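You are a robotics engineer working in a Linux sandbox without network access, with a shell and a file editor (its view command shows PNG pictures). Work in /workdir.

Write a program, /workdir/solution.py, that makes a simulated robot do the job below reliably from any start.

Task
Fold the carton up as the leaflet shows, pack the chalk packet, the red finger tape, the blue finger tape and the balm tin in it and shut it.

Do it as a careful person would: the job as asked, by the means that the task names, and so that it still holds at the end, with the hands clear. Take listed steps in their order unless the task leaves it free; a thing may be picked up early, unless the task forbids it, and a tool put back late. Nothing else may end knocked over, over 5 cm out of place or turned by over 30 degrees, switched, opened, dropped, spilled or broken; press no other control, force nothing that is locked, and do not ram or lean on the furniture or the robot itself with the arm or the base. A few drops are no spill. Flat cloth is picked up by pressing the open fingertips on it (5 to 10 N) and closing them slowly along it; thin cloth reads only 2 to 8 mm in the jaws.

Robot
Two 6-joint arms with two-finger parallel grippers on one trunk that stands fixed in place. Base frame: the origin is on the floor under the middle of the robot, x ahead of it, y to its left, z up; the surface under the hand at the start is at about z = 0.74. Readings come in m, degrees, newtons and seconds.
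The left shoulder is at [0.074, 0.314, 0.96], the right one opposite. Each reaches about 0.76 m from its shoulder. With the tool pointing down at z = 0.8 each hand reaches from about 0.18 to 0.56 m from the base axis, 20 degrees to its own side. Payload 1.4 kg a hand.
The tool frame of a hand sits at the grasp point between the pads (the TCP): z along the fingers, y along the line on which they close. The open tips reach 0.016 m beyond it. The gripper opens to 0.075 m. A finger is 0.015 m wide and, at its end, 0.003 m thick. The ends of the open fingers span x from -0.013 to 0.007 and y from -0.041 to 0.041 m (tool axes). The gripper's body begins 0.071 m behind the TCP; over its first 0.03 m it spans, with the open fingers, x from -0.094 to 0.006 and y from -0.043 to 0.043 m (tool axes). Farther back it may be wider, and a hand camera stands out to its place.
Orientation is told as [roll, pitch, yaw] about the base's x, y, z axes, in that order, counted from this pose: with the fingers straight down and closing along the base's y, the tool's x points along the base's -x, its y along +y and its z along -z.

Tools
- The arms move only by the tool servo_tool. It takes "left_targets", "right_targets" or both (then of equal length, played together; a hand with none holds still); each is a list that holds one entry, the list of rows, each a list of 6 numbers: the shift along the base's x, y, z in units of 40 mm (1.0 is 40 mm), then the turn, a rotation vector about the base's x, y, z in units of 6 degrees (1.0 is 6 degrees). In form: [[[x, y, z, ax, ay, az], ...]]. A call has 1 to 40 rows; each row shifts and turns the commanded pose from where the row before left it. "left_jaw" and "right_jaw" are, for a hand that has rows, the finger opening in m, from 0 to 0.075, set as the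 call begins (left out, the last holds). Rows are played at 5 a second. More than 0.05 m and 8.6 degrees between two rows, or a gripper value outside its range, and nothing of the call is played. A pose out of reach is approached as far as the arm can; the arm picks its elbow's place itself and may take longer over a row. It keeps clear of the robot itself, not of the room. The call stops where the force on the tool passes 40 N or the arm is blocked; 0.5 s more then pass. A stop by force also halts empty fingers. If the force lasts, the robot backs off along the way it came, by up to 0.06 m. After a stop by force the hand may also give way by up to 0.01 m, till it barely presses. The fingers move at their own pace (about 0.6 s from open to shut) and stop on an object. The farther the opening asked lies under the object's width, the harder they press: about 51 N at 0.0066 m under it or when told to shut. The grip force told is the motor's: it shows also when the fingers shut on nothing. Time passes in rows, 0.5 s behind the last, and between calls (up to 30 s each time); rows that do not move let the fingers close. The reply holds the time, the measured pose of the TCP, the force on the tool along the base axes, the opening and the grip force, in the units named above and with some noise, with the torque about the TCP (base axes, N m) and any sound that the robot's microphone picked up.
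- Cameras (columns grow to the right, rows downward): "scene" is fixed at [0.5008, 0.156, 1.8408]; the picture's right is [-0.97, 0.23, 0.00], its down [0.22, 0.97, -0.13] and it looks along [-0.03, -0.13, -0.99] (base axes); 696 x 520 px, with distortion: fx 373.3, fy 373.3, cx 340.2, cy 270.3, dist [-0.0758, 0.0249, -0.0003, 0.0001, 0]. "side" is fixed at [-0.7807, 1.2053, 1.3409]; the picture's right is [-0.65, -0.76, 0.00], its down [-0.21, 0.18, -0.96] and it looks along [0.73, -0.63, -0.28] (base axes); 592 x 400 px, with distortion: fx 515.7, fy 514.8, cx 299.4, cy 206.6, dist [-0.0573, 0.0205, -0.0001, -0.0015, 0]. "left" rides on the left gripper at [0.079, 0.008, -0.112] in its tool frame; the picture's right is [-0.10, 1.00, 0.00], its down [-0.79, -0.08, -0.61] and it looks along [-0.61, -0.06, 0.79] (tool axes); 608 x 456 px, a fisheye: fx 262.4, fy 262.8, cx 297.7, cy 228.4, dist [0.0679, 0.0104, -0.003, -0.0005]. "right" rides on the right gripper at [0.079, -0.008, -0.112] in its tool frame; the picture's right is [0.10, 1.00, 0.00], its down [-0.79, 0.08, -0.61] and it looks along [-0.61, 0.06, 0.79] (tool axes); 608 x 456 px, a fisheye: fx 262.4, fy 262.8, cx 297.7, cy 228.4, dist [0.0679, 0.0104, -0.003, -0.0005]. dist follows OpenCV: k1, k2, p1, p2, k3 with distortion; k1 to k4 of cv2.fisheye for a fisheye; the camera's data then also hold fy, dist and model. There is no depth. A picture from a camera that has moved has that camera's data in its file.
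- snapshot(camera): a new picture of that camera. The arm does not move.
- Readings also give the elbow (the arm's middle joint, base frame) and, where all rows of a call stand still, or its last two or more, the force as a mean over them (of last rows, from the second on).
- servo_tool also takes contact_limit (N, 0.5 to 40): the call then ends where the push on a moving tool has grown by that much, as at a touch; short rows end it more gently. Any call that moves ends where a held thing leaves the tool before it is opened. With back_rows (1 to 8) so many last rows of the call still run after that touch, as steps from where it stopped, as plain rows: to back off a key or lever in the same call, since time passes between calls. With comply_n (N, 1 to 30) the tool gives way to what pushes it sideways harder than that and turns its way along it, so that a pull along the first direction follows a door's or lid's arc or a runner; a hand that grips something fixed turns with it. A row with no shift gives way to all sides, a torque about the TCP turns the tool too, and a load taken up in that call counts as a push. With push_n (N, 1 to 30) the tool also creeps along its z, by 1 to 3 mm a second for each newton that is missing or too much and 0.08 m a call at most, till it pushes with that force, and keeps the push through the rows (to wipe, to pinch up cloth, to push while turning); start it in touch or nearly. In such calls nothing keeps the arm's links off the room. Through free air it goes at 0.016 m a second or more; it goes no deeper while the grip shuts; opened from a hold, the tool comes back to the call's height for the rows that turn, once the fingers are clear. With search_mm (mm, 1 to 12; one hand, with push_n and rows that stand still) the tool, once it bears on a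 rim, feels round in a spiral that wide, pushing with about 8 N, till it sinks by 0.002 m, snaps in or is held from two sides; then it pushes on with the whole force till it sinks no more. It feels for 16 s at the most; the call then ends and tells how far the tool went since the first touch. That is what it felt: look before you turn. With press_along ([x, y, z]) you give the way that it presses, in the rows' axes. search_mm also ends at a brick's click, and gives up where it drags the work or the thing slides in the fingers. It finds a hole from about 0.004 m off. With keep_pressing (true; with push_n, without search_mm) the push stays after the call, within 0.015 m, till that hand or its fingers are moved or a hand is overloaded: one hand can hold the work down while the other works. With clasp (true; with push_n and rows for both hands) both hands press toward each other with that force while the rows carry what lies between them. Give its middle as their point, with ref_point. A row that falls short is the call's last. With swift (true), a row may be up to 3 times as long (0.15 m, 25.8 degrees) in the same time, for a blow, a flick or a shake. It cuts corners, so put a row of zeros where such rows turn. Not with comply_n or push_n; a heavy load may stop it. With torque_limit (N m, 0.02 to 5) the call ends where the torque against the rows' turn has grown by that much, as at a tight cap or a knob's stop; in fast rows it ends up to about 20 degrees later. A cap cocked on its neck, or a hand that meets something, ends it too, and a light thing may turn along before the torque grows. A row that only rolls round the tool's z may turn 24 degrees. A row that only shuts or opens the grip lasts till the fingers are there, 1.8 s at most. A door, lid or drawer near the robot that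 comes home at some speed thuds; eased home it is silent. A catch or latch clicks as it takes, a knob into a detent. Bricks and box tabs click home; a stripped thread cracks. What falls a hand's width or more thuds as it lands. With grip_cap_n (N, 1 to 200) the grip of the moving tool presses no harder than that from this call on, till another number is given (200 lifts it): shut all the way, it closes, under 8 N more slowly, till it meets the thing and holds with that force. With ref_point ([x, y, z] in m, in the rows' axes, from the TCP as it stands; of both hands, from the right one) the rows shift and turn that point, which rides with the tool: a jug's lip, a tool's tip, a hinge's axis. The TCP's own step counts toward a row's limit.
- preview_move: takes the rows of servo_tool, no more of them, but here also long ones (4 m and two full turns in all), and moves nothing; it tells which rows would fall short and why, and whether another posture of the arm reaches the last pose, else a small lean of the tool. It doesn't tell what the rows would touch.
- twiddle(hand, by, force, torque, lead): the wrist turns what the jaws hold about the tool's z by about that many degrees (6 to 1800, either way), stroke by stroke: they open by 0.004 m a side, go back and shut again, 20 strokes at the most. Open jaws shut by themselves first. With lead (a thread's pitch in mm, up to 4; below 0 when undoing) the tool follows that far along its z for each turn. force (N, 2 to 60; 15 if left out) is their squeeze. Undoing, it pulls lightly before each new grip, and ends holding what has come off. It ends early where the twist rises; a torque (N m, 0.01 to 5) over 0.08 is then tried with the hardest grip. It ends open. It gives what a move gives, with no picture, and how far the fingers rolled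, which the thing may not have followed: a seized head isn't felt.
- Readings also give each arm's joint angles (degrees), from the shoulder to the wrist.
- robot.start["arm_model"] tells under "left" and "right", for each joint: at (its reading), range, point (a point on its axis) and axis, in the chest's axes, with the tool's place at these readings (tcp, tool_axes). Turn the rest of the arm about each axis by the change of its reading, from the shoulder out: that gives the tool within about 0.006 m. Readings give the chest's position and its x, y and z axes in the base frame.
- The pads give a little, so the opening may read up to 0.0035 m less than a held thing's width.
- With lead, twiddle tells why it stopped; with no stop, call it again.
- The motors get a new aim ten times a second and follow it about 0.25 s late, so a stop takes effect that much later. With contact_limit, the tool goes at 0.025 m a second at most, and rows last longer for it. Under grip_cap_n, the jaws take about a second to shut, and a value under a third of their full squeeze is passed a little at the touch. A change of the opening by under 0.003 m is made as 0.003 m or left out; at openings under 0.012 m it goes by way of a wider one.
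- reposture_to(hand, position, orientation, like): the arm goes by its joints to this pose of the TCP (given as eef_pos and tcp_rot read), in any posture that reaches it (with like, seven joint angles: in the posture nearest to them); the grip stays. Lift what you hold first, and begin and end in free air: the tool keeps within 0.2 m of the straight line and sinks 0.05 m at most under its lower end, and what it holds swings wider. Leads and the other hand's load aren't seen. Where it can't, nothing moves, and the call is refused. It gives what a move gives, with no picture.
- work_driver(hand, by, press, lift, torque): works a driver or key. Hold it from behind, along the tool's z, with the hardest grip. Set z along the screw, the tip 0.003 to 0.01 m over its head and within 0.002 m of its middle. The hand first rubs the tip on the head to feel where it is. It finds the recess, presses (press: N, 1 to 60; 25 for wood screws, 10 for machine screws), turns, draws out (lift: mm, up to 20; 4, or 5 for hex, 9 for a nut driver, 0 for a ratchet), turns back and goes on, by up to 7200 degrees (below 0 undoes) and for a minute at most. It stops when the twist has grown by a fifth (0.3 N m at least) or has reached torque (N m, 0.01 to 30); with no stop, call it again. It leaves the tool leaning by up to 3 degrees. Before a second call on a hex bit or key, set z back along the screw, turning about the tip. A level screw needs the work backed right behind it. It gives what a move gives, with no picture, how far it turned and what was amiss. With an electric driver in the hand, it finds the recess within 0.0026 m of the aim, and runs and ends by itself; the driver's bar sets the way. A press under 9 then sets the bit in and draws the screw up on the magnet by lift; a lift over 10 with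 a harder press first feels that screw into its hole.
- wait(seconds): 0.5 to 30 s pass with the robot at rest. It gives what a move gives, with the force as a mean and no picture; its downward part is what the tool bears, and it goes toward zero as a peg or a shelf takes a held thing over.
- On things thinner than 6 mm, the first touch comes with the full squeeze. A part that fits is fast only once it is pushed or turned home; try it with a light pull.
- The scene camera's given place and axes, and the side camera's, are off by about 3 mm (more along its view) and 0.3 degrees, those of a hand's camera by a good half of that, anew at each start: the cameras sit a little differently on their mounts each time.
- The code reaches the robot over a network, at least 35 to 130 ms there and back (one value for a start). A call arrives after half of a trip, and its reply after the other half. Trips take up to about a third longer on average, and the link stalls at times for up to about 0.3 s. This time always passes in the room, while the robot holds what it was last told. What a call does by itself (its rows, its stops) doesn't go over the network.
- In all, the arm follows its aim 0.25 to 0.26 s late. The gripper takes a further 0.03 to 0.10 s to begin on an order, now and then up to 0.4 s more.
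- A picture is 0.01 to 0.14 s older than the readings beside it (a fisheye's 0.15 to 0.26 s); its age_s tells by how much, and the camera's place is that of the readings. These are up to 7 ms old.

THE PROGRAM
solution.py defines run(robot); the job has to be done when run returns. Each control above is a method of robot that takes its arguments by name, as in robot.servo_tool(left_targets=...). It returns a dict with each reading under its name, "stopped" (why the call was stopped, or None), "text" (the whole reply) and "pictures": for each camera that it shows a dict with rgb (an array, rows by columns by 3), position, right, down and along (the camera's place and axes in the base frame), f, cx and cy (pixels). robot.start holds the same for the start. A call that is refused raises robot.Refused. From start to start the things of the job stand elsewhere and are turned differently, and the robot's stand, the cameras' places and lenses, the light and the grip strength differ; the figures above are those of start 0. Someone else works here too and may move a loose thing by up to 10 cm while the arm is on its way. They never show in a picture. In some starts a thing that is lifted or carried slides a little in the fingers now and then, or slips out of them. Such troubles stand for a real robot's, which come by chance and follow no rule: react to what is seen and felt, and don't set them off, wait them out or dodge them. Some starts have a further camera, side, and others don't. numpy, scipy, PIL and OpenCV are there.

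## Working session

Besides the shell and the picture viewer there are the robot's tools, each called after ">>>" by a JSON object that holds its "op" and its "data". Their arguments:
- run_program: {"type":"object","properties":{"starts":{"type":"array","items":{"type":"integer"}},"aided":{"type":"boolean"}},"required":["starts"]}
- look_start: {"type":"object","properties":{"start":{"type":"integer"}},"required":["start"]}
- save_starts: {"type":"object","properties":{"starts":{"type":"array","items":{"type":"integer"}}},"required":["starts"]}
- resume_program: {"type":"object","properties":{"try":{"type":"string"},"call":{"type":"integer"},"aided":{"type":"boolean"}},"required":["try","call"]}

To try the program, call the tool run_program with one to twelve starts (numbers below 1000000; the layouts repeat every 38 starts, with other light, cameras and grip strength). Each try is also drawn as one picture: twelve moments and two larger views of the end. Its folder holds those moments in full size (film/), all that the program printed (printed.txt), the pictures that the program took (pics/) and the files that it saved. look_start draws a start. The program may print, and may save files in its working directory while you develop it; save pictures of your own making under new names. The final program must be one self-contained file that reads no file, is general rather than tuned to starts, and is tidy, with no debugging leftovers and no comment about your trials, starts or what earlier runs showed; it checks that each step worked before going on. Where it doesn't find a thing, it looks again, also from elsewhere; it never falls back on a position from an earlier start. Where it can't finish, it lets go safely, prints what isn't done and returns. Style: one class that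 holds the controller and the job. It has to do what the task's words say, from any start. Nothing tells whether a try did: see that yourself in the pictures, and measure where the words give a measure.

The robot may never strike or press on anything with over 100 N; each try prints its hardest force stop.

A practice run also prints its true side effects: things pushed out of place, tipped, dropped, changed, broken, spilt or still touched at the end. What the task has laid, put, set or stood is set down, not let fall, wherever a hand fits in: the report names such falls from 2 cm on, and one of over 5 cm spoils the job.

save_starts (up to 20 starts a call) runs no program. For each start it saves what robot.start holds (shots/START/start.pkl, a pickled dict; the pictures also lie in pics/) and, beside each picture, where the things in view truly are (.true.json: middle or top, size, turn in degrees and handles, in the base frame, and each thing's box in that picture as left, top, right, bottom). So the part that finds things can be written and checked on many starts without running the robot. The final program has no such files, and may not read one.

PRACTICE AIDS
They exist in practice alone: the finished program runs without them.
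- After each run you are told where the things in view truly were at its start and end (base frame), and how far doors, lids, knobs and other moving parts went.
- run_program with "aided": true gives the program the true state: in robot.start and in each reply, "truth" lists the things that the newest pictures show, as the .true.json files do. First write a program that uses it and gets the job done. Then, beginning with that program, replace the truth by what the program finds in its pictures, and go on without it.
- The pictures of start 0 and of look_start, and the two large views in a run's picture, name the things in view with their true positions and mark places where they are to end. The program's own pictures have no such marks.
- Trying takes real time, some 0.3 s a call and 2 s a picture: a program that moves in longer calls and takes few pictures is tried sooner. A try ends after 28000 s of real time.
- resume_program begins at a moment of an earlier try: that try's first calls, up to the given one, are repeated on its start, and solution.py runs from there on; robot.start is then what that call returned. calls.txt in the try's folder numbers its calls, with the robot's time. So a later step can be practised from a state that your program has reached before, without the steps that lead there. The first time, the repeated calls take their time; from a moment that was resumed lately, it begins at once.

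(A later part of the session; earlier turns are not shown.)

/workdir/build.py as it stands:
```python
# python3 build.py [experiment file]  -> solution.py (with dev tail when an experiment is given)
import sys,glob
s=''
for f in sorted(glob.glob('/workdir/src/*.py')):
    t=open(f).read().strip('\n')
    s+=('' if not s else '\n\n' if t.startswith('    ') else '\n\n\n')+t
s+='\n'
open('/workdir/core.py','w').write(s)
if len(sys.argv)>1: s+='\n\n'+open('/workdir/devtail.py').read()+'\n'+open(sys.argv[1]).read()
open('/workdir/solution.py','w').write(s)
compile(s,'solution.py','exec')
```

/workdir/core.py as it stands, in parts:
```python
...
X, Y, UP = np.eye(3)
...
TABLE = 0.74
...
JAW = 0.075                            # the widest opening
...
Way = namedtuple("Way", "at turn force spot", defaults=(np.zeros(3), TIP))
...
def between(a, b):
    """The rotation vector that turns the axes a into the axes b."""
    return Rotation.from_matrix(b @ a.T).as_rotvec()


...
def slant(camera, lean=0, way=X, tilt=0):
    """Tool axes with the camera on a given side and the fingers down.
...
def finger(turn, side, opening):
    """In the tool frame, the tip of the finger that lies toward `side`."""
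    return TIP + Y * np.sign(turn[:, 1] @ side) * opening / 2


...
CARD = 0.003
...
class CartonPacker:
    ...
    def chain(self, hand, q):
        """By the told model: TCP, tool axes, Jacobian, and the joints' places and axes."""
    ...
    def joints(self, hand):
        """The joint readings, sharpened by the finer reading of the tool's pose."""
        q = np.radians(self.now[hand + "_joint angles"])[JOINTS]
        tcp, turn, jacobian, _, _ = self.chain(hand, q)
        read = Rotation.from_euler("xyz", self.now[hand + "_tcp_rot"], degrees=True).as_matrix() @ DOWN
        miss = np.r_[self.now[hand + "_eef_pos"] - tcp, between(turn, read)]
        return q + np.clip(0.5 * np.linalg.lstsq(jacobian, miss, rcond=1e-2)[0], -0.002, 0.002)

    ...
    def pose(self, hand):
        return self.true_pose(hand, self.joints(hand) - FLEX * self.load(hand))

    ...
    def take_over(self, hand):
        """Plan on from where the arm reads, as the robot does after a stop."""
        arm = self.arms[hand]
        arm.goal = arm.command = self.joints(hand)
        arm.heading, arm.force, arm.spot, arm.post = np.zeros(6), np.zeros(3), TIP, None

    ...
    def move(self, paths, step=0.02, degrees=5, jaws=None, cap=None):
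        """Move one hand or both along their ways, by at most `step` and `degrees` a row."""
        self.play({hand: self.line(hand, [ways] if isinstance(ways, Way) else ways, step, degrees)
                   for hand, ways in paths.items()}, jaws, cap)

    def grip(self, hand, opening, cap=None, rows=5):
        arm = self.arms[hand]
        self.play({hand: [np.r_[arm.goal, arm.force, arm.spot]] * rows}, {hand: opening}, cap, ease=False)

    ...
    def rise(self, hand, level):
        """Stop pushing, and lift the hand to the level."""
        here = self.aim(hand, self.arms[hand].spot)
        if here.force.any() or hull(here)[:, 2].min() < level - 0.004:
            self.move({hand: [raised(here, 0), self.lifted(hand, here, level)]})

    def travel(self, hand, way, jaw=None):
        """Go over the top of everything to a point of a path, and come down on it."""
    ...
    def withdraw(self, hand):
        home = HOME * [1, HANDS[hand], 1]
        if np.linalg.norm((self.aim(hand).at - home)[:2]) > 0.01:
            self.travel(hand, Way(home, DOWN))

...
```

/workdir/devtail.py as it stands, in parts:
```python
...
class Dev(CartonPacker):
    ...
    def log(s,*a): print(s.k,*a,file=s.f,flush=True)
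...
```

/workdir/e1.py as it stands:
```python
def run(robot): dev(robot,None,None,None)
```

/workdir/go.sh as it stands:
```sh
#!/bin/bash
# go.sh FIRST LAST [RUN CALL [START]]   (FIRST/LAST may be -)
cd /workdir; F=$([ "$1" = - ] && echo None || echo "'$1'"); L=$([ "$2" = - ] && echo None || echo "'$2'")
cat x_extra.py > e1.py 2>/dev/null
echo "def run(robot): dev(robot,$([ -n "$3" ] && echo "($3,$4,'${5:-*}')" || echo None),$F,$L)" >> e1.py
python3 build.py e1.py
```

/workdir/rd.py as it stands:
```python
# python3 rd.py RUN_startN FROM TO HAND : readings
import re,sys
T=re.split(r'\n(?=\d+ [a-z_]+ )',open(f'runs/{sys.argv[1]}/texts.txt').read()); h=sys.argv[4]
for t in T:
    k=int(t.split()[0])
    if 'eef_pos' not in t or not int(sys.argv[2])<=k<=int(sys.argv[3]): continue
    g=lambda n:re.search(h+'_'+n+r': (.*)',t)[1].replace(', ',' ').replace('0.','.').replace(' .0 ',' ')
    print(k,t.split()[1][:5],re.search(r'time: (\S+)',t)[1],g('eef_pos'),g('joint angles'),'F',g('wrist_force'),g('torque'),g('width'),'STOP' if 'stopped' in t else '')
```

```bash
cd /workdir; python3 pn.py "099_*" | cut -c1-150
```

```text
39 _side -1 l 0.0 -0.1/74 0.9/74 0.8/71 0.9/71 0.9/50 0.8/36 -> 2/2
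39 _side -1 l 1.74 1.1/74 1.1/75 0.8/69 1.1/66 1.1/66 1.2/64 0.9/63 0.5/59 -> 25/21
39 _side 1 l 0.0 0.3/75 0.4/75 0.6/69 0.9/65 0.8/65 1.1/62 0.8/56 0.5/36 -> 13/14
39 _side 1 l 13.0 0.6/74 0.6/74 0.7/68 0.9/64 1.1/60 1.1/60 1.1/58 0.9/55 0.6/49 -> 28/27
39 front  l 0.0 -0.8/75 0.3/75 0.6/70 0.6/67 0.6/67 0.9/66 0.8/64 0.6/59 -> 12/8
39 front  l 12.2 0.0/75 0.4/74 0.9/70 0.9/70 0.8/68 0.7/63 0.5/55 -> 19/15
39 _wing -1 r 0.0 0.4/75 -0.0/75 1.0/75 1.0/70 1.1/65 1.1/65 0.9/63 0.7/61 0.3/56 -> 23/25
39 _wing 1 r 0.0 0.2/75 0.3/75 0.5/69 0.6/65 1.1/61 1.1/61 1.3/59 0.9/57 0.6/53 -> 94/89
39 _flap  r 0.0 -0.4/75 0.2/75 0.6/69 0.6/67 0.6/67 1.1/66 0.8/62 0.4/57 -> 27/27
40 _side -1 l 0.0 0.0/75 1.2/75 0.9/69 1.0/66 1.1/66 1.1/65 0.7/35 -> 9/9
40 _side -1 l 9.15 0.2/75 1.1/75 0.9/69 1.1/65 1.1/65 1.1/63 0.8/59 0.2/52 -> 25/23
40 _side 1 l 0.0 0.7/75 0.7/75 0.7/69 0.8/66 0.8/65 1.1/64 0.9/61 0.5/55 -> 17/19
40 front  l 0.0 -0.9/75 0.2/75 0.6/71 0.6/71 0.9/70 0.7/50 2.5/34 -> 0/-1
40 front  l 0.0 -0.9/75 0.1/75 1.0/75 1.1/70 1.1/66 1.1/66 0.9/65 0.8/64 0.5/61 -> 15/8
40 front  l 14.5 -0.1/75 0.4/75 0.9/71 0.9/71 0.8/68 0.7/66 0.4/58 -> 21/18
40 _wing -1 r 0.0 -0.7/75 0.4/75 0.3/70 0.9/66 0.9/67 1.0/65 0.6/61 0.1/57 -> 25/26
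40 _wing 1 r 0.0 0.0/75 -> 1053 !! STOP stopped in row 8 
40 _wing 1 r 0.0 1.1/75 1.1/75 0.6/69 0.6/64 1.2/63 1.2/63 1.2/61 0.9/58 0.5/54 -> 23/25
40 _flap  r 0.0 -0.5/75 0.3/75 0.5/69 0.6/66 1.0/61 1.0/61 1.2/60 0.9/58 0.5/54 -> 23/24
41 _side -1 l 0.0 0.3/74 -1.2/75 -1.2/69 -> 408 !! STOP stopped in row 1 (
41 _side -1 l 0.0 -0.1/75 1.1/75 1.0/69 1.2/65 1.2/65 1.2/64 0.8/37 -> 4/4
41 _side -1 l 3.76 0.0/74 1.0/74 0.8/68 1.2/66 1.2/66 1.3/64 0.7/49 0.5/36 -> 16/10
41 _side -1 l 15.8 1.1/75 1.2/75 1.2/69 1.1/65 1.1/65 1.1/63 0.7/46 -> 24/17
41 _side 1 l 0.0 0.7/75 0.9/75 0.9/68 0.9/66 1.0/66 1.2/65 0.7/63 0.4/54 -> 29/22
41 front  l 0.0 -0.8/74 0.1/74 1.1/74 1.1/68 1.1/66 1.1/66 0.9/63 0.8/59 0.5/50 -> 11/4
41 front  l 10.8 -0.8/75 0.1/75 1.1/75 1.1/68 1.0/65 1.1/65 0.9/63 0.8/60 0.5/51 -> 16/10
41 front  l 15.5 -0.5/75 0.1/75 1.1/75 1.1/69 1.0/64 1.0/64 0.9/62 0.7/51 0.4/44 -> 23/21
41 _wing -1 r 0.0 -1.0/74 -0.6/74 1.0/75 0.9/71 0.9/65 0.9/65 0.9/64 0.6/61 0.3/56 -> 24/25
41 _wing 1 r 0.0 0.0/75 -> 1263 !! STOP stopped in row 8 
41 _wing 1 r 4.40 0.0/75 -> 1283 !! STOP stopped in row 7 
41 _wing 1 r 5.13 1.0/75 1.1/75 1.1/68 1.2/63 1.2/62 1.2/62 1.2/60 0.9/58 0.5/49 -> 28/24
41 _flap  r 0.0 -0.9/75 0.0/75 0.6/75 1.1/69 1.2/66 1.1/66 1.2/62 0.8/57 0.9/44 -> 21/22
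44 _side -1 l 0.0 0.6/75 0.9/75 0.6/69 0.8/67 0.7/67 0.9/66 0.2/50 0.1/33 -> 10/9
44 _side -1 l 9.56 0.6/75 0.8/75 0.8/69 0.9/66 0.9/65 0.8/64 0.6/61 0.1/55 -> 28/26
44 _side 1 l 0.0 -0.4/75 0.2/75 0.7/70 -> 467 !! STOP stopped in row 2 (
44 _side 1 l 0.76 -0.1/75 0.2/75 0.8/69 0.9/66 0.8/65 1.3/64 1.1/62 0.7/58 -> 26/21
44 front  l 0.0 -0.7/75 0.1/75 1.2/75 1.2/70 1.3/67 1.2/67 1.0/66 1.0/64 0.7/61 -> 16/6
44 front  l 16.0 -0.5/75 0.1/75 1.2/75 1.2/71 1.1/67 1.2/67 1.0/65 0.9/62 0.5/58 -> 19/17
44 _wing -1 r 0.0 -0.2/75 0.6/75 0.6/70 1.0/70 1.0/68 0.7/65 0.2/59 -> 27/28
44 _wing 1 r 0.0 0.9/75 0.6/75 0.5/69 0.5/65 1.1/62 1.0/62 1.1/60 0.8/57 0.4/54 -> 23/26
44 _flap  r 0.0 -0.8/74 0.2/74 0.5/70 0.5/70 0.9/66 0.8/63 0.4/58 -> 26/27
45 _side -1 l 0.0 -0.1/74 1.1/74 0.7/68 1.1/67 1.1/67 1.1/66 0.8/64 0.1/34 -> 12/14
45 _side -1 l 12.0 -0.3/75 0.9/75 0.7/69 1.0/66 1.0/66 1.0/64 0.7/60 0.1/54 -> 27/29
45 _side 1 l 0.0 0.3/74 0.6/74 0.7/69 0.9/66 0.9/66 1.2/65 0.8/63 0.5/60 -> 19/21
45 front  l 0.0 -0.2/75 0.2/75 0.3/70 1.0/66 0.9/66 1.0/65 0.9/64 0.5/61 -> 14/8
45 front  l 14.1 0.0/75 0.4/75 0.4/70 0.9/66 0.9/66 0.9/64 0.7/61 0.4/57 -> 24/19
45 _wing -1 r 0.0 0.2/74 0.9/74 0.5/70 0.9/66 1.0/66 1.0/65 0.7/62 0.2/57 -> 25/26
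45 _wing 1 r 0.0 0.7/75 0.4/75 0.6/69 0.6/66 0.7/66 1.2/64 0.8/61 0.4/57 -> 24/28
45 _flap  r 0.0 -0.1/75 0.3/75 0.6/69 0.5/66 0.6/66 1.1/65 0.8/62 0.4/57 -> 26/26
49 _side -1 l 0.0 -0.0/75 0.9/75 0.5/69 1.0/66 1.1/64 0.6/39 -> 4/5
49 _side -1 l 4.20 -0.3/75 0.8/75 0.5/69 0.7/65 1.0/60 1.0/60 1.1/57 0.8/55 0.6/45 -> 22/17
49 _side 1 l 0.0 0.9/75 1.0/75 1.0/68 1.0/67 1.0/67 1.2/65 0.8/37 -> 8/8
49 _side 1 l 8.36 0.9/75 1.1/75 1.1/68 1.0/66 1.1/66 1.1/63 0.9/59 0.5/48 -> 28/24
49 front  l 0.0 -0.7/75 0.3/75 0.4/69 0.8/66 0.7/66 1.0/65 0.9/64 0.7/61 -> 946 !! FAULT Fault('the carton
49 front  l 13.7 -0.6/75 0.3/75 0.6/71 0.6/70 0.9/68 0.8/66 0.5/49 -> 998 !! FAULT Fault('the carton
49 _wing -1 r 0.0 1.0/75 1.0/75 0.4/69 0.9/66 1.0/66 1.0/64 0.7/61 0.1/56 -> 24/26
49 _wing 1 none
49 bring  r 5.60 1.0/75 1.1/75 1.2/68 1.1/65 1.1/65 1.2/63 0.8/60 0.4/52 -> 30/25
49 _flap  r 0.0 -1.0/74 0.1/74 0.7/74 1.1/68 1.1/68 1.0/68 1.0/66 0.7/62 0.3/57 -> 28/27
50 _side -1 l 0.0 -0.8/74 -0.3/74 0.9/75 0.9/69 0.9/66 0.9/66 0.3/43 -> 0/0
50 _side -1 l 0.0 -0.9/74 -0.4/74 0.8/75 0.8/70 0.9/66 0.9/66 0.6/37 -> 0/0
50 _side -1 l 0.0 -0.5/75 -0.3/75 0.9/75 0.9/69 0.9/66 0.9/66 0.2/41 -> 0/0
50 _side -1 l 0.0 -0.6/75 -0.2/75 0.8/75 0.8/69 0.8/66 0.9/66 0.5/44 -> 0/0
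50 _side -1 l 0.0 -0.5/75 -0.1/75 0.9/75 0.7/68 0.9/67 0.9/67 0.5/35 -> 0/0
50 _side -1 l 0.0 -0.6/75 -0.3/75 0.9/75 0.8/69 0.8/66 0.8/66 0.4/37 -> 0/0
50 _side -1 l 0.0 -0.6/75 -0.0/75 0.9/75 0.9/68 0.9/67 0.9/67 0.6/48 0.3/35 -> 0/0
50 _side -1 l 0.0 -0.2/75 0.0/75 0.9/75 0.9/68 0.8/67 0.9/67 0.7/60 -> 541 !! STOP stopped in row 9 (
50 _side -1 l 6.48 -0.4/75 0.2/75 0.4/69 0.5/67 0.6/67 0.8/60 0.7/44 -> 19/11
50 _side 1 l 0.0 0.0/75 -> 690 !! STOP stopped in row 7 (
50 _side 1 l 0.40 0.0/74 -> 710 !! STOP stopped in row 6 (
50 _side 1 l 0.28 1.1/74 1.1/75 1.2/68 1.1/65 1.2/65 1.3/64 1.1/57 -> 739 !! STOP stopped in row 9 (
50 _side 1 l 13.8 1.1/75 1.2/75 1.2/68 1.2/64 1.2/60 1.3/60 1.3/57 1.1/47 0.9/44 -> 27/25
50 front  l 0.0 -0.9/74 -0.2/74 1.0/74 1.1/69 1.1/66 1.1/66 1.1/65 1.0/63 0.8/57 -> 14/1
50 front  l 14.0 -0.9/75 -0.2/75 0.8/75 1.1/69 1.1/65 1.1/65 1.0/64 0.9/60 0.7/53 -> 17/2
50 front  l 16.8 -0.9/75 -0.2/75 0.9/75 1.1/69 1.2/65 1.2/65 0.9/62 0.9/57 0.6/47 -> 21/3
50 _wing -1 r 0.0 1.0/75 1.0/75 0.5/69 1.0/67 1.0/67 1.1/65 0.7/62 0.2/57 -> 25/27
50 _wing 1 r 0.0 0.9/75 1.1/75 1.2/68 1.1/65 1.2/62 1.1/62 1.2/61 0.9/58 0.5/54 -> 23/25
50 _flap  r 0.0 -0.5/75 0.2/75 0.5/70 0.5/67 0.4/67 1.0/65 0.7/62 0.4/57 -> 27/27
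57 _side -1 l 0.0 -0.1/75 1.1/75 0.8/69 1.1/66 1.2/58 1.2/58 1.2/58 0.9/55 0.7/51 -> 12/15
57 _side -1 l 12.3 0.1/75 1.1/75 0.9/69 1.1/66 1.1/53 1.1/51 1.0/48 0.9/44 -> 24/23
57 _side 1 l 0.0 0.9/75 1.0/75 1.0/68 0.9/66 1.0/66 1.0/66 0.7/63 0.5/60 -> 27/20
57 front  l 0.0 0.0/74 0.4/74 0.5/70 1.0/66 1.0/66 1.1/66 0.8/64 0.7/60 -> 14/6
57 front  l 13.5 0.4/75 0.6/75 0.4/70 1.0/66 1.0/66 0.9/63 0.8/61 0.5/57 -> 25/18
57 _wing -1 r 0.0 0.7/74 1.0/75 0.7/69 0.9/67 1.0/67 1.1/66 0.7/62 0.2/57 -> 24/27
57 _wing 1 none
57 bring  r 3.42 0.9/74 1.1/74 1.2/69 1.1/65 1.1/61 1.1/61 1.2/60 0.8/57 0.5/53 -> 27/25
57 _flap  r 0.0 0.0/75 -> 1373 !! STOP stopped in row 6 
57 _flap  r 0.24 -0.2/75 0.2/75 0.3/70 1.0/66 1.0/66 1.1/64 0.7/61 0.4/56 -> 29/26
60 _side -1 l 0.0 -0.0/75 1.1/75 0.7/69 1.0/67 1.0/67 1.1/65 0.8/64 0.4/34 -> 12/13
60 _side -1 l 12.4 0.2/74 1.1/74 0.8/69 1.0/67 1.1/67 1.0/64 0.6/60 0.1/55 -> 27/28
60 _side 1 l 0.0 0.3/75 0.5/75 0.6/69 0.9/66 1.0/61 1.0/61 1.2/60 0.9/59 0.6/57 -> 17/19
60 front  l 0.0 -0.3/75 0.3/75 0.4/70 0.9/67 0.9/67 1.0/65 0.8/64 0.5/61 -> 14/6
60 front  l 13.8 -0.0/75 0.3/75 0.5/70 0.9/66 0.9/66 0.8/64 0.7/61 0.3/56 -> 20/16
60 _wing -1 r 0.0 0.0/75 -> 999 !! STOP stopped in row 8 (
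60 _wing -1 r 0.0 0.0/75 -> 1019 !! STOP stopped in row 7 
60 _wing -1 r 0.0 0.0/75 -> 1039 !! STOP stopped in row 6 
60 _wing -1 r 0.0 0.0/75 -> 1059 !! STOP stopped in row 5 
60 _wing -1 r 0.0 0.9/75 1.4/75 -> 1080 !! STOP stopped in row 2 
60 _wing -1 r 0.0 1.2/75 1.3/75 1.3/70 1.5/65 1.5/65 1.2/56 1.2/35 -> 6/6
60 _wing -1 r 6.34 1.4/75 1.5/75 1.1/69 1.5/65 1.4/65 1.5/51 0.8/36 -> 9/8
60 _wing -1 r 8.65 1.2/74 1.4/75 -> 1153 !! STOP stopped in row 2 
60 _wing -1 r 6.61 1.3/75 1.5/75 1.5/69 1.5/65 1.4/65 1.7/47 0.8/35 -> 10/10
60 _wing -1 r 9.86 0.9/75 1.1/75 1.0/69 1.4/64 1.8/38 1.7/38 1.7/38 -> 14/13
64 _side -1 l 0.0 -0.1/75 1.0/75 0.8/69 1.1/66 1.0/66 1.0/65 0.8/42 -> 7/7
64 _side -1 l 6.96 -0.1/75 1.1/75 0.9/68 1.1/66 1.1/65 1.0/64 0.8/61 0.3/55 -> 26/23
64 _side 1 l 0.0 0.3/75 0.5/75 0.7/69 1.1/66 0.8/66 1.2/65 0.9/63 0.6/60 -> 19/20
64 front  l 0.0 -0.5/75 0.1/75 1.1/75 1.0/69 1.0/65 1.1/65 0.9/64 0.8/61 0.6/55 -> 16/9
64 front  l 15.9 -0.8/75 -0.0/75 0.9/75 1.0/69 1.0/65 1.0/65 0.8/62 0.7/58 0.4/52 -> 19/17
64 _wing -1 r 0.0 0.0/75 1.0/75 0.5/69 0.9/67 1.0/67 1.0/65 0.7/62 0.2/56 -> 25/27
64 _wing 1 r 0.0 0.3/74 0.3/74 0.6/70 0.6/64 1.1/62 1.0/62 1.2/60 0.9/58 0.5/54 -> 22/24
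64 _flap  r 0.0 -0.2/75 0.3/75 0.5/69 0.7/67 0.8/67 1.1/65 0.8/62 0.4/57 -> 27/26
```

```bash
cd /workdir; python3 rd.py 099_start60 990 1000 right; python3 rd.py 099_start60 1070 1102 right; echo; python3 rd.py 099_start40 1045 1082 right; grep -A22 "^999 " runs/099_start60/texts.txt | cut -c1-220 | head -30
```

```text
990 servo 1082.2 [.4692 -.212 .8612] [1.2 25.9 10.3 4.0 7.7 -78.3] F [-2.9 -1.3 .5] [-.03 -.01 .03] .0747 
993 servo 1084.4 [.517 -.1388 .823] [24.5 49.3 7.4 51.1 9.9 -64.9] F [-4.1 -2.4 .2] [.01 -.03 .03] .0747 
995 servo 1086.8 [.5169 -.1391 .7784] [24.6 53.2 74.0 43.6 91.4 -64.6] F [.3 -.2 1.9] [-.01 .06 .06] .0747 
997 servo 1088.9 [.5126 -.1389 .7614] [24.7 54.8 75.0 41.8 91.1 -64.5] F [-1.8 -.8 12.5] [-.08 .51 -.06] .0747 
999 servo 1091.7 [.5131 -.1404 .7659] [24.7 54.2 75.2 42.0 91.5 -64.6] F [-.3 -.6 6.2] [-.03 .31 -.06] .0747 STOP
1000 repos 1092.5 [.5132 -.1405 .7663] [24.7 54.1 75.2 42.0 91.5 -64.6] F [-2.5 -.6 3.3] [.01 .22 -.02] .0747 
1073 servo 1177.4 [.5162 -.1392 .8211] [24.5 49.5 7.7 5.8 91.0 -65.0] F [-5.2 -2.8 .1] [.01 -.03 .07] .0747 
1075 servo 1179.5 [.5159 -.1392 .7782] [24.6 53.0 74.5 43.3 91.4 -64.6] F [.4 .2 1.5] [.02 .07 .07] .0747 
1077 servo 1181.6 [.512 -.1386 .7615] [24.8 54.8 75.2 41.7 91.2 -64.5] F [.3 .1 13.2] [-.04 .46 -.05] .0747 
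1079 servo 1183.4 [.5127 -.1386 .7598] [24.9 55.0 75.1 41.5 91.4 -64.4] F [2.0 1.6 18.1] [-.14 .99 -.04] .0747 
1080 servo 1185.1 [.5135 -.1405 .767] [24.8 54.1 75.3 42.0 91.8 -64.5] F [-.1 -1.7 2.6] [-.02 .28 -.02] .0685 STOP
1081 repos 1185.9 [.5136 -.1406 .7673] [24.7 54.1 75.2 42.0 91.8 -64.5] F [-1.1 -.2 1.9] [-.01 .2 .01] .0682 
1083 servo 1187.6 [.5143 -.1403 .7676] [24.8 54.0 75.3 41.8 91.9 -64.5] F [-5.0 -3.0 1.1] [.0 .03] .075 
1085 servo 1190.5 [.5144 -.1417 .8895] [24.6 46.4 6.4 64.9 91.9 -64.7] F [.3 -.6 -1.8] [-.01 -.04 .0] .075 
1086 repos 1191.4 [.5158 -.1418 .8989] [24.6 46.2 58.7 66.4 92.0 -64.7] F [-.9 -.5 -1.8] [.04 .01 -.03] .075 
1088 servo 1195.3 [.2819 -.3448 .9044] [-8.3 -6.5 127.3 5.1 92.4 -7.2] F [2.7 .3 .3] [.02 .03] .075 
1091 servo 1199.6 [.4665 -.2111 .8604] [1.4 25.2 101.5 39.0 7.9 -77.4] F [-4.0 -.5 -.1] [.01 .01 -.05] .075 
1092 wait 1200.7 [.4658 -.2103 .8602] [1.4 25.3 101.4 39.4 7.6 -78.1] F [-4.3 -.1 -.7] [-.02 -.07 -.06] .075 
1096 servo 1203.2 [.515 -.1376 .8213] [24.7 49.0 71.5 5.2 91.0 -64.7] F [-4.8 -2.8 .8] [.02 .02 .04] .075 
1098 servo 1205.3 [.5154 -.1379 .7778] [24.8 52.9 74.8 42.9 91.4 -64.3] F [-.2 .1 1.8] [.03 .06 .01] .075 
1100 servo 1207.4 [.511 -.1377 .7618] [24.9 54.5 75.5 41.5 91.0 -64.3] F [.3 -.9 13.4] [-.07 .63 -.05] .075 
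1102 servo 1209.1 [.5118 -.1376 .7599] [24.9 54.8 75.4 41.2 91.2 -64.2] F [1.3 .1 18.2] [-.14 .93 -.05] .075 

1047 servo 1115.6 [.3082 -.1706 .8117] [36.3 21.1 121.3 39.7 92.7 -52.4] F [-1.2 -2.2 .0] [.0 .01 .03] .0749 
1049 servo 1117.7 [.3054 -.1731 .7676] [36.5 27.9 124.4 3.2 93.3 -51.7] F [.7 -.5 2.2] [.02 .05 .01] .0749 
1051 servo 1119.7 [.3007 -.175 .7601] [37.0 29.2 125.0 29.2 93.8 -51.1] F [-1.7 -.3 16.3] [.1 -.6 .09] .0746 
1053 servo 1122.5 [.301 -.1753 .7599] [37.0 29.3 125.1 29.1 93.9 -51.1] F [-1.0 1.4 6.7] [.12 -.37 .01] .0746 STOP
1054 repos 1123.3 [.3016 -.1756 .7605] [37.0 29.2 125.0 29.1 94.1 -51.1] F [.1 .4 4.8] [.1 -.27 .07] .0749 
1056 servo 1126.2 [.2999 -.1801 .8913] [36.5 11.7 113.5 58.9 94.1 -51.7] F [-.8 -.6 -1.8] [.0 -.09 .03] .0749 
1057 repos 1127.0 [.3037 -.1773 .8959] [36.5 11.7 112.4 59.3 94.1 -51.7] F [.2 -.1 -2.3] [-.02 -.03 -.01] .0749 
1059 servo 1130.9 [.2817 -.3403 .8999] [-7.5 7.4 116.5 61.3 92.2 -6.1] F [-2.6 .8 .0] [-.04 -.05 .03] .0749 
1062 servo 1135.1 [.3545 -.2263 .843] [11.4 16.4 117.1 46.3 7.8 -75.5] F [-2.8 -1.8 .6] [-.08 .09 -.03] .0749 
1063 wait 1136.2 [.3573 -.225 .8439] [11.4 16.5 116.7 46.3 7.6 -76.3] F [-3.3 -1.0 .5] [-.08 .03 -.01] .0749 
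1067 servo 1138.6 [.3087 -.1699 .8113] [36.3 21.4 121.0 39.8 92.7 -52.5] F [-1.1 -2.4 -.4] [.01 .04 .04] .0749 
1069 servo 1140.7 [.3045 -.1729 .7666] [36.6 28.1 124.5 3.1 93.2 -51.7] F [1.2 .2 1.5] [.04 .12 .04] .0749 
1071 servo 1142.8 [.301 -.175 .7602] [37.0 29.2 125.0 29.2 93.7 -51.1] F [-1.2 1.1 16.4] [.12 -.65 .11] .0746 
1073 servo 1144.9 [.296 -.1782 .7574] [37.1 29.7 125.5 29.4 93.8 -51.1] F [-.3 1.0 27.5] [.18 -1.14 .07] .0749 
1074 servo 1146.1 [.2972 -.1787 .757] [37.0 29.8 125.4 29.2 94.1 -51.2] F [1.4 27.9] [.2 -.59 .01] .0691 
1075 servo 1147.3 [.2981 -.1785 .7573] [36.9 29.8 125.4 29.0 94.1 -51.3] F [.5 .9 28.6] [.15 -.6 -.01] .0643 
1076 servo 1153.1 [.2977 -.1787 .757] [37.0 29.8 125.4 29.1 94.2 -51.2] F [-.4 -.8 28.7] [.19 -1.06 .03] .0627 
1077 servo 1158.9 [.2976 -.1784 .7571] [37.0 29.9 125.4 29.2 94.2 -51.2] F [-.9 -.3 28.3] [.23 -1.08 .06] .0627 
1079 servo 1162.4 [.3086 -.1738 .7695] [31.8 37.0 11.0 47.9 85.5 -57.1] F [-6.3 .4 26.2] [.14 -.97 -.04] .0611 
1081 servo 1164.8 [.3154 -.173 .7757] [28.7 45.1 97.0 62.3 8.7 -61.7] F [-5.5 -.1 25.8] [.09 -.66 -.03] .0582 
999 servo_tool time: 1091.7
left_eef_pos: [0.2842, 0.3435, 0.8969]
left_tcp_rot: [0.2, -0.8, 2.4]
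left_wrist_force: [0.5, -0.3, -0.3]
left_torque: [0.01, -0.06, -0.06]
left_width: 0.075
left_gripper_force: 0.1
left_joint angles: [-9.5, 2.5, 0.0, 121.2, 55.5, 90.1, -7.1]
left_elbow: [0.0911, 0.305, 1.2242]
right_eef_pos: [0.5131, -0.1404, 0.7659]
right_tcp_rot: [-8.4, -2.4, 89.3]
right_wrist_force: [-0.3, -0.6, 6.2]
right_torque: [-0.03, 0.31, -0.06]
right_width: 0.0747
right_gripper_force: 0.5
right_joint angles: [24.7, 54.2, 0.0, 75.2, 42.0, 91.5, -64.6]
right_elbow: [0.2728, -0.2019, 1.1152]
right joints allow a turn about the tool's z of: [190.0, -50.0]
chest position: [-0.0, 0.0001, 0.96]
chest axes: [[1.0, 0.0, 0.0001], [0.0, 1.0, -0.0001], [-0.0001, 0.0001, 1.0]]
stops so far: 4
stopped in row 8 (right hand): the arm was blocked (hand on something outside); the commanded pose is now the measured one
1000 reposture_to time: 1092.5
```

```bash
cd /workdir; cat devtail.py | cut -c1-220; ls runs/099_start60; grep -n "arm.error\|error" runs/099_start60/log.txt | head -5
```

```text
import pickle, os, glob, traceback, time as _time
np.set_printoptions(precision=3,suppress=True,linewidth=200)
def _name(n): return n[7:].replace('lid flap','flap').replace('lid wing','wing')
def _ab(n): return ''.join(w[0] for w in n.split())
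_SKIP=('robot','f','inside')
class Dev(CartonPacker):
    """Logs, saves pictures and states; the truth (if aided) is only logged."""
    def __init__(s,robot,res=None):
        s.f=open('log.txt','w'); s.k=0; s.truth=[]; s.ang={}; s.tplace=None; s.off=np.zeros(2); s.t0=_time.time(); s.stage=''
        if res:
            d=glob.glob(f'/workdir/runs/{res[0]:03d}_start{res[2]}')[0]; s.__dict__.update(pickle.load(open(glob.glob(f'{d}/st_{res[1]:04d}*.pkl')[0],'rb'))); s.robot=robot; s.t0=_time.time()
            if hasattr(s,'far_bench'): s.plan_work(); del s.far_bench
            for h,A in s.arms.items():
                if not hasattr(A,'bias'): A.bias=s.chain(h,TRUE_POSTURE)[2][:3]; A.error[10:13]+=A.bias@A.error[:6]; A.press=26
        else: super().__init__(robot)
    def log(s,*a): print(s.k,*a,file=s.f,flush=True)
    def mark(s,name):
        s.log('####',name,f"t={s.now['time']:.0f} real={_time.time()-s.t0:.0f}"); pickle.dump({k:v for k,v in vars(s).items() if k not in _SKIP},open(f'st_{s.k:04d}.pkl','wb'))
    def call(s,control,**a):
        s.k+=1; r=super().call(control,**a)
        if control=='preview_move':
            if 'would fall' in r['text']: s.short=' '.join(r['text'].split())[:200]; print(s.k,s.short,file=open('short.txt','a'))
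        else: print(s.k,control,r['text'],file=open('texts.txt','a'))
        if r.get('stopped'): s.log('!! STOP',r['stopped'])
        for l in re.findall('heard:.*',r['text']): s.log('   SOUND',l)
        if control=='snapshot':
            c=a['camera']; s.file=f'p{s.k:04d}{c[:2]}'; cv2.imwrite(s.file+'.png',r['pictures'][c]['rgb'][...,::-1]); s.truth=r.get('truth') or []
            s.pic={k:v for k,v in r['pictures'][c].items() if k!='rgb'}
            s.ang.update({_name(t['name']):t['now'] for t in s.truth if 'now' in t})
            for t in s.truth:
                if t['name']=='carton': s.tplace=np.r_[t['centre'][:2],t['yaw']]; s.ttilt=t['tilt']
        return r
    def view(s,camera):
        v=super().view(camera)
        pickle.dump(dict(c=camera,view={k:x for k,x in vars(v).items() if k!='colour'},table=s.table_colour[camera],seed=1,truth=s.truth,ang=s.ang,tplace=s.tplace,place=s.place,folds=s.folds,items=s.items,
            q=s.joints(camera)-FLEX*s.load(camera) if camera in HANDS else None,pose=s.pose(camera) if camera in HANDS else None),open(s.file+'.pkl','wb'))
        return v
    def fit(s,*a,**k):
        r=super().fit(*a,**k); s.quality=0,r[2]; return r
    def note(s,view,unsure):
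        pickle.dump(unsure,open(s.file+'.uns','wb'))
        try: super().note(view,unsure)
        finally:
            o=f'  {s.file[-2:]} {s.place[:2].round(3)} {s.place[2]:.1f} q={s.quality[1]:.2f}'
            if s.tplace is not None: o+=f' e={np.r_[(s.place[:2]-s.tplace[:2]-s.off)*1e3,wrap(s.place[2]-s.tplace[2])].round(1)}'+(f' TILT{s.ttilt}' if s.ttilt>1 else '')
            seen={_name(t['name']) for t in s.truth if 'now' in t}
            s.log(o,*[f"{_ab(p)}={s.folds[p]:.0f}"+(f'/{s.ang[p]:.0f}' if p in seen else '') for p in PARTS if p in unsure or p in seen and abs(s.ang[p]-s.folds[p])>5])
    def survey(s):
        super().survey()
        if s.tplace is not None: s.off=s.place[:2]-s.tplace[:2]
        s.log('survey',s.place,'off',s.off*1e3,f'edge {s.edge:.3f} wall {s.wall:.3f}',{k[:4]:v.round(2) for k,v in s.items.items()})
    def plan_work(s):
        super().plan_work(); s.log(f'foot {s.foot:.3f} bench',s.bench,s.first_bench)
    def calibrate(s,hand,sp):
        r=super().calibrate(hand,sp); s.log('calibrated',hand,r,np.degrees(s.arms[hand].error[:6]).round(1),(s.arms[hand].error[[10,11,12,17,18,19]]*1e3).round(1)); return r
    def find_item(s,view,name,*a):
        r=super().find_item(view,name,*a); e=''
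        T=[t for t in s.truth if t['name'] in name]
        if T and r[1] is not None:
            t=min(T,key=lambda t:np.linalg.norm(t['centre'][:2]-r[1][:2])); e=f"e={((r[1][:2]-t['centre'][:2]-s.off)*1e3).round()} z={t['centre'][2]} tilt={t['tilt']}"
        if view.fisheye: s.log('   item',name[:4],f'{r[0]:.2f}',r[1],e)
        return r
    def recover(s):
        import sys; x=sys.exc_info()[1]
        if x: s.log('!! FAULT',repr(x),[(f.name,f.lineno) for f in traceback.extract_tb(x.__traceback__)][1:],getattr(s,'short','') if 'short' in str(x) or 'too ' in str(x) else '')
        super().recover()
    def steps(s):
        def logged(f):
            try: f()
            except Exception as x: s.log('EXC',[(f.name,f.lineno) for f in traceback.extract_tb(x.__traceback__)],repr(x)); raise
        return [(n,lambda f=f:logged(f)) for n,f in super().steps()]
    def search(s,name):
        if name not in s.items: s.log(' > search',name)
        super().search(name)
    def play(s,plans,*a,**k):
        super().play(plans,*a,**k)
        for h in plans:
            A=s.arms[h]; print(s.k,h[0],int(A.force.any()),*np.degrees(A.goal-s.joints(h)).round(2),*A.heading.round(1),*np.degrees(A.goal).round(),*np.degrees(A.goal-(plans[h][-2][:6] if len(plans[h])>1 else A.goal)).ro
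            t=s.arms[h].spot; w=s.aim(h,t); p=s.place_of(h,t); q=p
            if s.place is not None: q=about(UP,-s.place[2])@(p-np.r_[s.place[:2],TABLE])
            print(s.k,h[0],(q*1e3).round(),'err',((p-w.at)*1e3).round(1),'dr',np.degrees(between(w.turn,s.pose(h)[1])).round(),'F',s.push(h,t).round(),'w',round(s.width(h)*1e3,1),'g',s.now[h+'_gripper_force'],file=open('
        import sys; f=sys._getframe(1); names=[]
        while f: names.append(f.f_code.co_name); f=f.f_back
        if s.truth and set(names)&set(PEEK) and 'travel' not in names and 'rise' not in names:
            s.peek(PEEK[(set(names)&set(PEEK)).pop()])
    def peek(s,parts):
        seen=set(); keep=s.file
        for cam in 'scene',s.back,s.front:
            if not set(parts)<=seen: s.call('snapshot',camera=cam); seen|={_name(t['name']) for t in s.truth if 'now' in t}
        s.file=keep; s.log('      ~',*[f"{_ab(p)}={s.ang[p]:.0f}" for p in parts if p in seen],f'tilt{s.ttilt}' if s.ttilt>1 else '')
PEEK={'close_lid':['back wall','lid','flap','left wing','right wing']}
def _traced(name,marks):
    def f(s,*a,**k):
        if marks: s.mark(name+' '+' '.join(str(x) for x in a if isinstance(x,(str,int))))
        else: s.log(' >',name,*[x if isinstance(x,str) else round(float(x),3) for x in a if isinstance(x,(str,int,float))])
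        return getattr(CartonPacker,name)(s,*a,**k)
    setattr(Dev,name,f)
for _n in 'make_room bring fold_side fold_ear right_side fold_front crease_wing crease_flap fold_back pack_item shut'.split(): _traced(_n,True)
for _n in 'start_fold swing start_ear squeeze_ear lift_front roll_front press_wall_top lift_lid push_back_wall set_aside draw_near carry close_lid press_lid'.split(): _traced(_n,False)
def _flat(c):
    n=lambda:c.near
    return [('get_bearings',c.get_bearings),('make_room',c.make_room),('far',lambda:c.fold_side(-n())),('bring',lambda:c.bring(max(c.bench[0],c.edge+.114))),('near',lambda:c.fold_side(n())),
      ('be1',lambda:(c.bring_back(),c.withdraw(c.front),c.fold_ear(c.back,n()))),('be2',lambda:c.fold_ear(c.back,-n())),('fe1',lambda:(c.withdraw(c.back),c.fold_ear(c.front,n()))),('fe2',lambda:c.fold_ear(c.front,-n())),
      ('rs1',lambda:c.right_side(-n())),('rs2',lambda:c.right_side(n())),('front',c.fold_front),('w1',lambda:c.crease_wing(-n())),('w2',lambda:c.crease_wing(n())),('flap',lambda:(c.bring_back(),c.crease_flap())),('back',
def dev(robot,res=None,first=None,last=None):
    c=Dev(robot,res)
    try:
        if not first and not last: c.work()
        else:
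            L=_flat(c); names=[k for k,_ in L]
            for k,f in L[names.index(first or names[0]):names.index(last or names[-1])+1]: f()
        c.mark('end')
    except Exception as x: c.log('EXC',[(f.name,f.lineno) for f in traceback.extract_tb(x.__traceback__)],repr(x))
    c.call('snapshot',camera='scene'); c.log('truth',{_ab(k):round(v) for k,v in c.ang.items()})
calls.txt
film
film.png
joints.txt
log.txt
moves.txt
p0004sc.pkl
p0004sc.png
p0008sc.pkl
p0008sc.png
p0013le.pkl
p0013le.png
p0018le.pkl
p0018le.png
p0023le.pkl
p0023le.png
p0028le.pkl
p0028le.png
p0033le.pkl
p0033le.png
p0038le.pkl
p0038le.png
p0043le.pkl
p0043le.png
p0048le.pkl
p0048le.png
p0053le.pkl
p0053le.png
p0058le.pkl
p0058le.png
p0063le.pkl
p0063le.png
p0068le.pkl
p0068le.png
p0073le.pkl
p0073le.png
p0078le.pkl
p0078le.png
p0083le.pkl
p0083le.png
p0088le.pkl
p0088le.png
p0093le.pkl
p0093le.png
p0098le.pkl
p0098le.png
p0103le.pkl
p0103le.png
p0108le.pkl
p0108le.png
p0113le.pkl
p0113le.png
p0118le.pkl
p0118le.png
p0123le.pkl
p0123le.png
p0128le.pkl
p0128le.png
p0132le.pkl
p0132le.png
p0137ri.pkl
p0137ri.png
p0142ri.pkl
p0142ri.png
p0147ri.pkl
p0147ri.png
p0152ri.pkl
p0152ri.png
p0157ri.pkl
p0157ri.png
p0162ri.pkl
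p0162ri.png
p0167ri.pkl
p0167ri.png
p0172ri.pkl
p0172ri.png
p0177ri.pkl
p0177ri.png
p0182ri.pkl
p0182ri.png
p0187ri.pkl
p0187ri.png
p0192ri.pkl
p0192ri.png
p0197ri.pkl
p0197ri.png
p0202ri.pkl
p0202ri.png
p0207ri.pkl
p0207ri.png
p0212ri.pkl
p0212ri.png
p0217ri.pkl
p0217ri.png
p0222ri.pkl
p0222ri.png
p0227ri.pkl
p0227ri.png
p0232ri.pkl
p0232ri.png
p0237ri.pkl
p0237ri.png
p0242ri.pkl
p0242ri.png
p0247ri.pkl
p0247ri.png
p0252ri.pkl
p0252ri.png
p0256ri.pkl
p0256ri.png
p0261ri.pkl
p0261ri.png
p0285le.pkl
p0285le.png
p0285le.uns
p0312le.pkl
p0312le.png
p0312le.uns
p0339le.pkl
p0339le.png
p0339le.uns
p0344le.pkl
p0344le.png
p0344le.uns
p0373le.pkl
p0373le.png
p0373le.uns
p0400le.pkl
p0400le.png
p0400le.uns
p0444le.pkl
p0444le.png
p0444le.uns
p0475le.pkl
p0475le.png
p0475le.uns
p0480le.pkl
p0480le.png
p0480le.uns
p0509le.pkl
p0509le.png
p0509le.uns
p0514le.pkl
p0514le.png
p0514le.uns
p0544le.pkl
p0544le.png
p0544le.uns
p0584le.pkl
p0584le.png
p0584le.uns
p0593ri.pkl
p0593ri.png
p0593ri.uns
p0618ri.pkl
p0618ri.png
p0618ri.uns
p0645ri.pkl
p0645ri.png
p0645ri.uns
p0650ri.pkl
p0650ri.png
p0650ri.uns
p0668ri.pkl
p0668ri.png
p0668ri.uns
p0693ri.pkl
p0693ri.png
p0693ri.uns
p0703le.pkl
p0703le.png
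p0703le.uns
p0728le.pkl
p0728le.png
p0728le.uns
p0750le.pkl
p0750le.png
p0750le.uns
p0755le.pkl
p0755le.png
p0755le.uns
p0773le.pkl
p0773le.png
p0773le.uns
p0795le.pkl
p0795le.png
p0795le.uns
p0800le.pkl
p0800le.png
p0800le.uns
p0818le.pkl
p0818le.png
p0818le.uns
p0823le.pkl
p0823le.png
p0823le.uns
p0828le.pkl
p0828le.png
p0828le.uns
p0857le.pkl
p0857le.png
p0857le.uns
p0886le.pkl
p0886le.png
p0886le.uns
p0910le.pkl
p0910le.png
p0910le.uns
p0949le.pkl
p0949le.png
p0949le.uns
p0983le.pkl
p0983le.png
p0983le.uns
p0988ri.pkl
p0988ri.png
p0988ri.uns
p1010ri.pkl
p1010ri.png
p1010ri.uns
p1030ri.pkl
p1030ri.png
p1030ri.uns
p1050ri.pkl
p1050ri.png
p1050ri.uns
p1070ri.pkl
p1070ri.png
p1070ri.uns
p1093ri.pkl
p1093ri.png
p1093ri.uns
p1118ri.pkl
p1118ri.png
p1118ri.uns
p1143ri.pkl
p1143ri.png
p1143ri.uns
p1166ri.pkl
p1166ri.png
p1166ri.uns
p1191ri.pkl
p1191ri.png
p1191ri.uns
p1216ri.pkl
p1216ri.png
p1216ri.uns
p1221sc.png
pics
printed.txt
solution.py
st_0256.pkl
st_0280.pkl
st_0339.pkl
st_0475.pkl
st_0509.pkl
st_0586.pkl
st_0645.pkl
st_0695.pkl
st_0750.pkl
st_0795.pkl
st_0818.pkl
st_0823.pkl
st_0983.pkl
st_1220.pkl
texts.txt
```

```bash
cd /workdir; sed -n '997,1003p' runs/099_start60/calls.txt | cut -c1-400; grep -n "^99[5-7] " runs/099_start60/joints.txt runs/099_start60/moves.txt | cut -c1-250; grep -h calibrated runs/099_start*/log.txt | cut -c1-100
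```

```text
997 1088.9 s servo_tool
998 1089.0 s preview_move
999 1091.7 s servo_tool
1000 1092.5 s reposture_to
1001 1092.6 s preview_move
1002 1095.4 s servo_tool
1003 1096.3 s reposture_to
runs/099_start60/joints.txt:375:995 r 0 -0.02 0.43 -0.12 0.37 0.12 -0.16 1.0 1.0 1.0 -1.0 1.0 0.8 25.0 54.0 74.0 44.0 92.0 -65.0 0.01 1.08 0.67 -1.75 0.01 -0.0
runs/099_start60/joints.txt:376:997 r 1 -0.12 -0.53 -0.86 1.25 0.45 -0.26 1.0 1.0 1.0 -1.0 1.0 0.9 25.0 54.0 74.0 43.0 92.0 -65.0 0.0 0.16 0.06 -0.23 0.0 0.0
runs/099_start60/moves.txt:375:995 r [-65. 218.  11.] err [2.  1.8 2.3] dr [ 0. -1. -0.] F [-0. -0. -0.] w 74.7 g 0.0
runs/099_start60/moves.txt:376:997 r [-88. 218.  -2.] err [-0.5  2.  -4. ] dr [ 0. -0. -0.] F [ -0.  -0. -11.] w 74.7 g 0.1
128 calibrated left True [0.1 0.2 0.5 0.3 1.  0.4] [ 1.1  1.3 -5.1 -1.7 -0.6  1.4]
252 calibrated right True [-0.1 -0.  -0.4 -2.8 -1.2  1.5] [ 4.5  0.9 -1.7 -0.2  0.6  0.8]
133 calibrated left True [-0.2  0.2  0.8  1.8  0.8 -0.1] [ 1.5  1.5 -5.7  1.1  0.3 -0.3]
257 calibrated right True [-0.3 -0.3  0.3 -3.7 -2.8 -1.8] [ 7.1  2.  -4.9 -1.4  1.2  0.2]
153 calibrated left True [-0.   0.4  0.1  2.8 -0.2  1.8] [-5.5 -1.  -4.6  0.6 -1.6  0.5]
277 calibrated right True [-0.4 -0.1 -0.4 -3.3 -1.1  0.8] [-1.9 -0.7 -3.2 -1.3 -0.8  0.8]
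148 calibrated left True [-0.4 -0.3  0.1 -4.  -1.2 -2.1] [ 5.   6.   0.2 -0.9 -1.3 -0.3]
292 calibrated right True [-0.   0.2  0.1  0.8  1.1 -0.6] [ 3.1  4.7 -3.3  1.9  2.1 -1.5]
128 calibrated left True [-0.3  0.3  0.8  0.3 -1.  -3.1] [-1.4  0.5 -6.   3.  -0.1 -4.8]
252 calibrated right True [-0.4  0.1  0.3 -2.8 -0.1 -2.3] [-0.9 -1.4 -3.5  0.5  0.4 -1.8]
138 calibrated left True [-0.6  0.2  0.3 -1.2 -1.4 -1.8] [ 8.7  4.7 -4.2  0.9  0.9  0.5]
267 calibrated right True [ 0.5 -0.6  0.3 -0.7  2.  -0.8] [11.7  4.5 -2.  -0.6  1.   0.2]
128 calibrated left True [ 0.1  0.5  0.1 -5.5  0.1 -0.2] [-0.4  4.1 -3.4 -2.9  0.1  2.7]
252 calibrated right True [ 0.5 -0.3 -0.4 -1.   2.1  4.6] [-2.   3.3 -1.   2.8 -0.8 -1.1]
128 calibrated left True [-0.2  0.5  0.8  0.4 -0.6  6.6] [-0.8  3.4 -7.9  0.7 -1.  -3.1]
252 calibrated right True [ 0.3  0.6  1.2 -2.6  1.1  3.3] [ 0.4  5.8 -9.7  0.1  2.8 -0.6]
128 calibrated left True [-0.2  0.4  0.2  1.7  0.4 -2.6] [ 2.  -0.8 -6.5  1.6 -1.1 -2.1]
252 calibrated right True [ 0.  -1.1  0.9 10.4 -2.6 -1.5] [ 3.7 -0.5 -0.8  1.5  1.  -1.2]
138 calibrated left True [ 0.2  0.2  0.6  1.3  1.8 -3.3] [-5.9  9.  -4.9 -2.  -1.6  1.7]
262 calibrated right True [-0.2  0.3  0.4 -1.7 -0.9  0.1] [-1.8  9.1 -4.8  0.2  1.  -0.8]
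```

```bash
cd /workdir; cat > x_extra.py <<'EOF'
def _x(c):
    hand=c.back; c.withdraw(c.front)
    crease=c.crease('left wing',(0,0.22),c.lidward); A=c.arms[hand]
    foot=crease.at-crease.out*0.035+CARD/2*UP
    def trial(name,side,jaw,lat,roll,lean=0):
        level=slant(crease.camera,lean,crease.out,roll)
        spot=finger(level,-side*crease.out,jaw+.002)
        f=foot-crease.out*(0.07 if side<0 else 0)*0-crease.out*0.03
        c.travel(hand,Way(f+.006*UP,level,spot=spot),jaw)
        try:
            for F in (10,14,16,18,20,22,24,26,28,30):
                c.move({hand:Way(f,level,-F*UP-side*lat*F*crease.out,spot)},step=.004)
                c.grip(hand,jaw,rows=3)
                tc,Rc=c.chain(hand,A.command)[:2]; tr,Rr=c.chain(hand,c.joints(hand))[:2]; tt,Rt=c.pose(hand)
                last=f"{name} F={F} dp={((tc-tr)*1e3).round()} dr={np.degrees(between(Rr,Rc)).round(1)} dpt={((tc-tt)*1e3).round()} drt={np.degrees(between(Rt,Rc)).round(1)} dq={np.degrees(A.command-c.joints(hand)).round(1)} {c.now[hand+'_wrist_force']} {c.now[hand+'_torque']}"
            c.log('OK',last)
        except Stopped as x:
            c.log('ST',F,last); c.take_over(hand)
        c.rise(hand,TABLE+.06)
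    trial('heel',1,JAW,0,1)
    trial('heel lat',1,JAW,.17,1)
    trial('claw',-1,JAW,0,-3)
    trial('closed',1,0,0,0)
    trial('heel 55',1,.055,0,1)
_f=_flat; _flat=lambda c:_f(c)+[('x',lambda:_x(c))]
EOF
./go.sh x x 99 983 60
```

```text
(no output)
```

>>> {"op": "resume_program", "data": {"try": "runs/099_start60", "call": 983, "aided": true}}

```text
start 60: the program ran to its end; ended at 1191 s after 128 calls; force stops 0; side effects: none; picture: runs/100_start60/film.png
truly, at the start (base frame, m): carton middle [0.446, -0.018, 0.741], turned 168.0 degrees; chalk packet middle [0.374, 0.365, 0.752], turned 114.0 degrees; carton inside top [0.446, -0.02, 0.743], turned 168.0 degrees; finger tape middle [0.585, 0.295, 0.75], turned -139.0 degrees; finger tape middle [0.6, -0.279, 0.75], turned 64.0 degrees; balm tin middle [0.668, -0.381, 0.75], turned -23.0 degrees; carton right back ear middle [0.305, -0.095, 0.741], turned to 0.0 degrees (shut 90.0, open 0.0); carton right lid wing middle [0.293, -0.199, 0.741], turned to 0.0 degrees (shut 90.0, open 0.0); carton back wall middle [0.423, -0.122, 0.741], turned to -0.0 degrees (shut 90.0, open 0.0); carton lid middle [0.401, -0.22, 0.741], turned to 0.0 degrees (shut 90.0, open 0.0); carton right side middle [0.328, 0.008, 0.741], turned to 0.0 degrees (shut 90.0, open 0.0); carton right front ear middle [0.351, 0.113, 0.741], turned to -0.0 degrees (shut 90.0, open 0.0); carton lid flap middle [0.381, -0.315, 0.741], turned to 0.0 degrees (shut 90.0, open 0.0); carton left back ear middle [0.541, -0.147, 0.741], turned to 0.0 degrees (shut 90.0, open 0.0); carton left lid wing middle [0.509, -0.247, 0.741], turned to 0.0 degrees (shut 90.0, open 0.0); carton front wall middle [0.469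, 0.086, 0.741], turned to -0.0 degrees (shut 90.0, open 0.0)
truly, at the end (base frame, m): carton middle [0.41, 0.057, 0.742], turned -179.0 degrees; chalk packet middle [0.374, 0.365, 0.752], turned 114.0 degrees; carton inside top [0.41, 0.055, 0.743], turned -179.0 degrees; finger tape middle [0.585, 0.295, 0.75], turned -139.0 degrees; finger tape middle [0.56, -0.403, 0.75], turned 51.0 degrees; balm tin middle [0.668, -0.381, 0.75], turned -23.0 degrees; carton lid middle [0.412, -0.151, 0.741], turned to 0.0 degrees (shut 90.0, open 0.0); carton left lid wing middle [0.523, -0.153, 0.742], turned to 0.1 degrees (shut 90.0, open 0.0); carton lid flap middle [0.413, -0.247, 0.742], turned to 0.3 degrees (shut 90.0, open 0.0); carton back wall middle [0.411, -0.05, 0.742], turned to -0.0 degrees (shut 90.0, open 0.0); carton left back ear middle [0.48, -0.022, 0.766], turned to 86.6 degrees (shut 90.0, open 0.0); carton right lid wing middle [0.301, -0.155, 0.742], turned to 0.1 degrees (shut 90.0, open 0.0); carton right back ear middle [0.342, -0.025, 0.766], turned to 84.2 degrees (shut 90.0, open 0.0); carton left side middle [0.507, 0.058, 0.766], turned to 89.2 degrees (shut 90.0, open 0.0); carton right front ear middle [0.342, 0.134, 0.766], turned to 89.6 degrees (shut 90.0, open 0.0); carton wall top middle [0.409, 0.135, 0.791], turned to 89.6 degrees (shut 90.0, open 0.0)
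truly, parts that move: carton right back ear turns from 90 (shut) to 0 (open) degrees: 0 at the start, -69.5 to 162.5 on the way, 84.2 at the end; carton right lid wing turns from 90 (shut) to 0 (open) degrees: 0 at the start, 0 to 0.1 on the way, 0.1 at the end; carton back wall turns from 90 (shut) to 0 (open) degrees: -0 at the start, -0 to 3.4 on the way, -0 at the end; carton lid turns from 90 (shut) to 0 (open) degrees: 0 at the start, 0 to 0.2 on the way, 0 at the end; carton right side turns from 90 (shut) to 0 (open) degrees: 0 at the start, 0 to 158 on the way, 90 at the end; carton right front ear turns from 90 (shut) to 0 (open) degrees: -0 at the start, -69.5 to 166.5 on the way, 89.6 at the end; carton lid flap turns from 90 (shut) to 0 (open) degrees: 0 at the start, 0 to 0.3 on the way, 0.3 at the end; carton left back ear turns from 90 (shut) to 0 (open) degrees: 0 at the start, -28.6 to 164 on the way, 86.6 at the end
```

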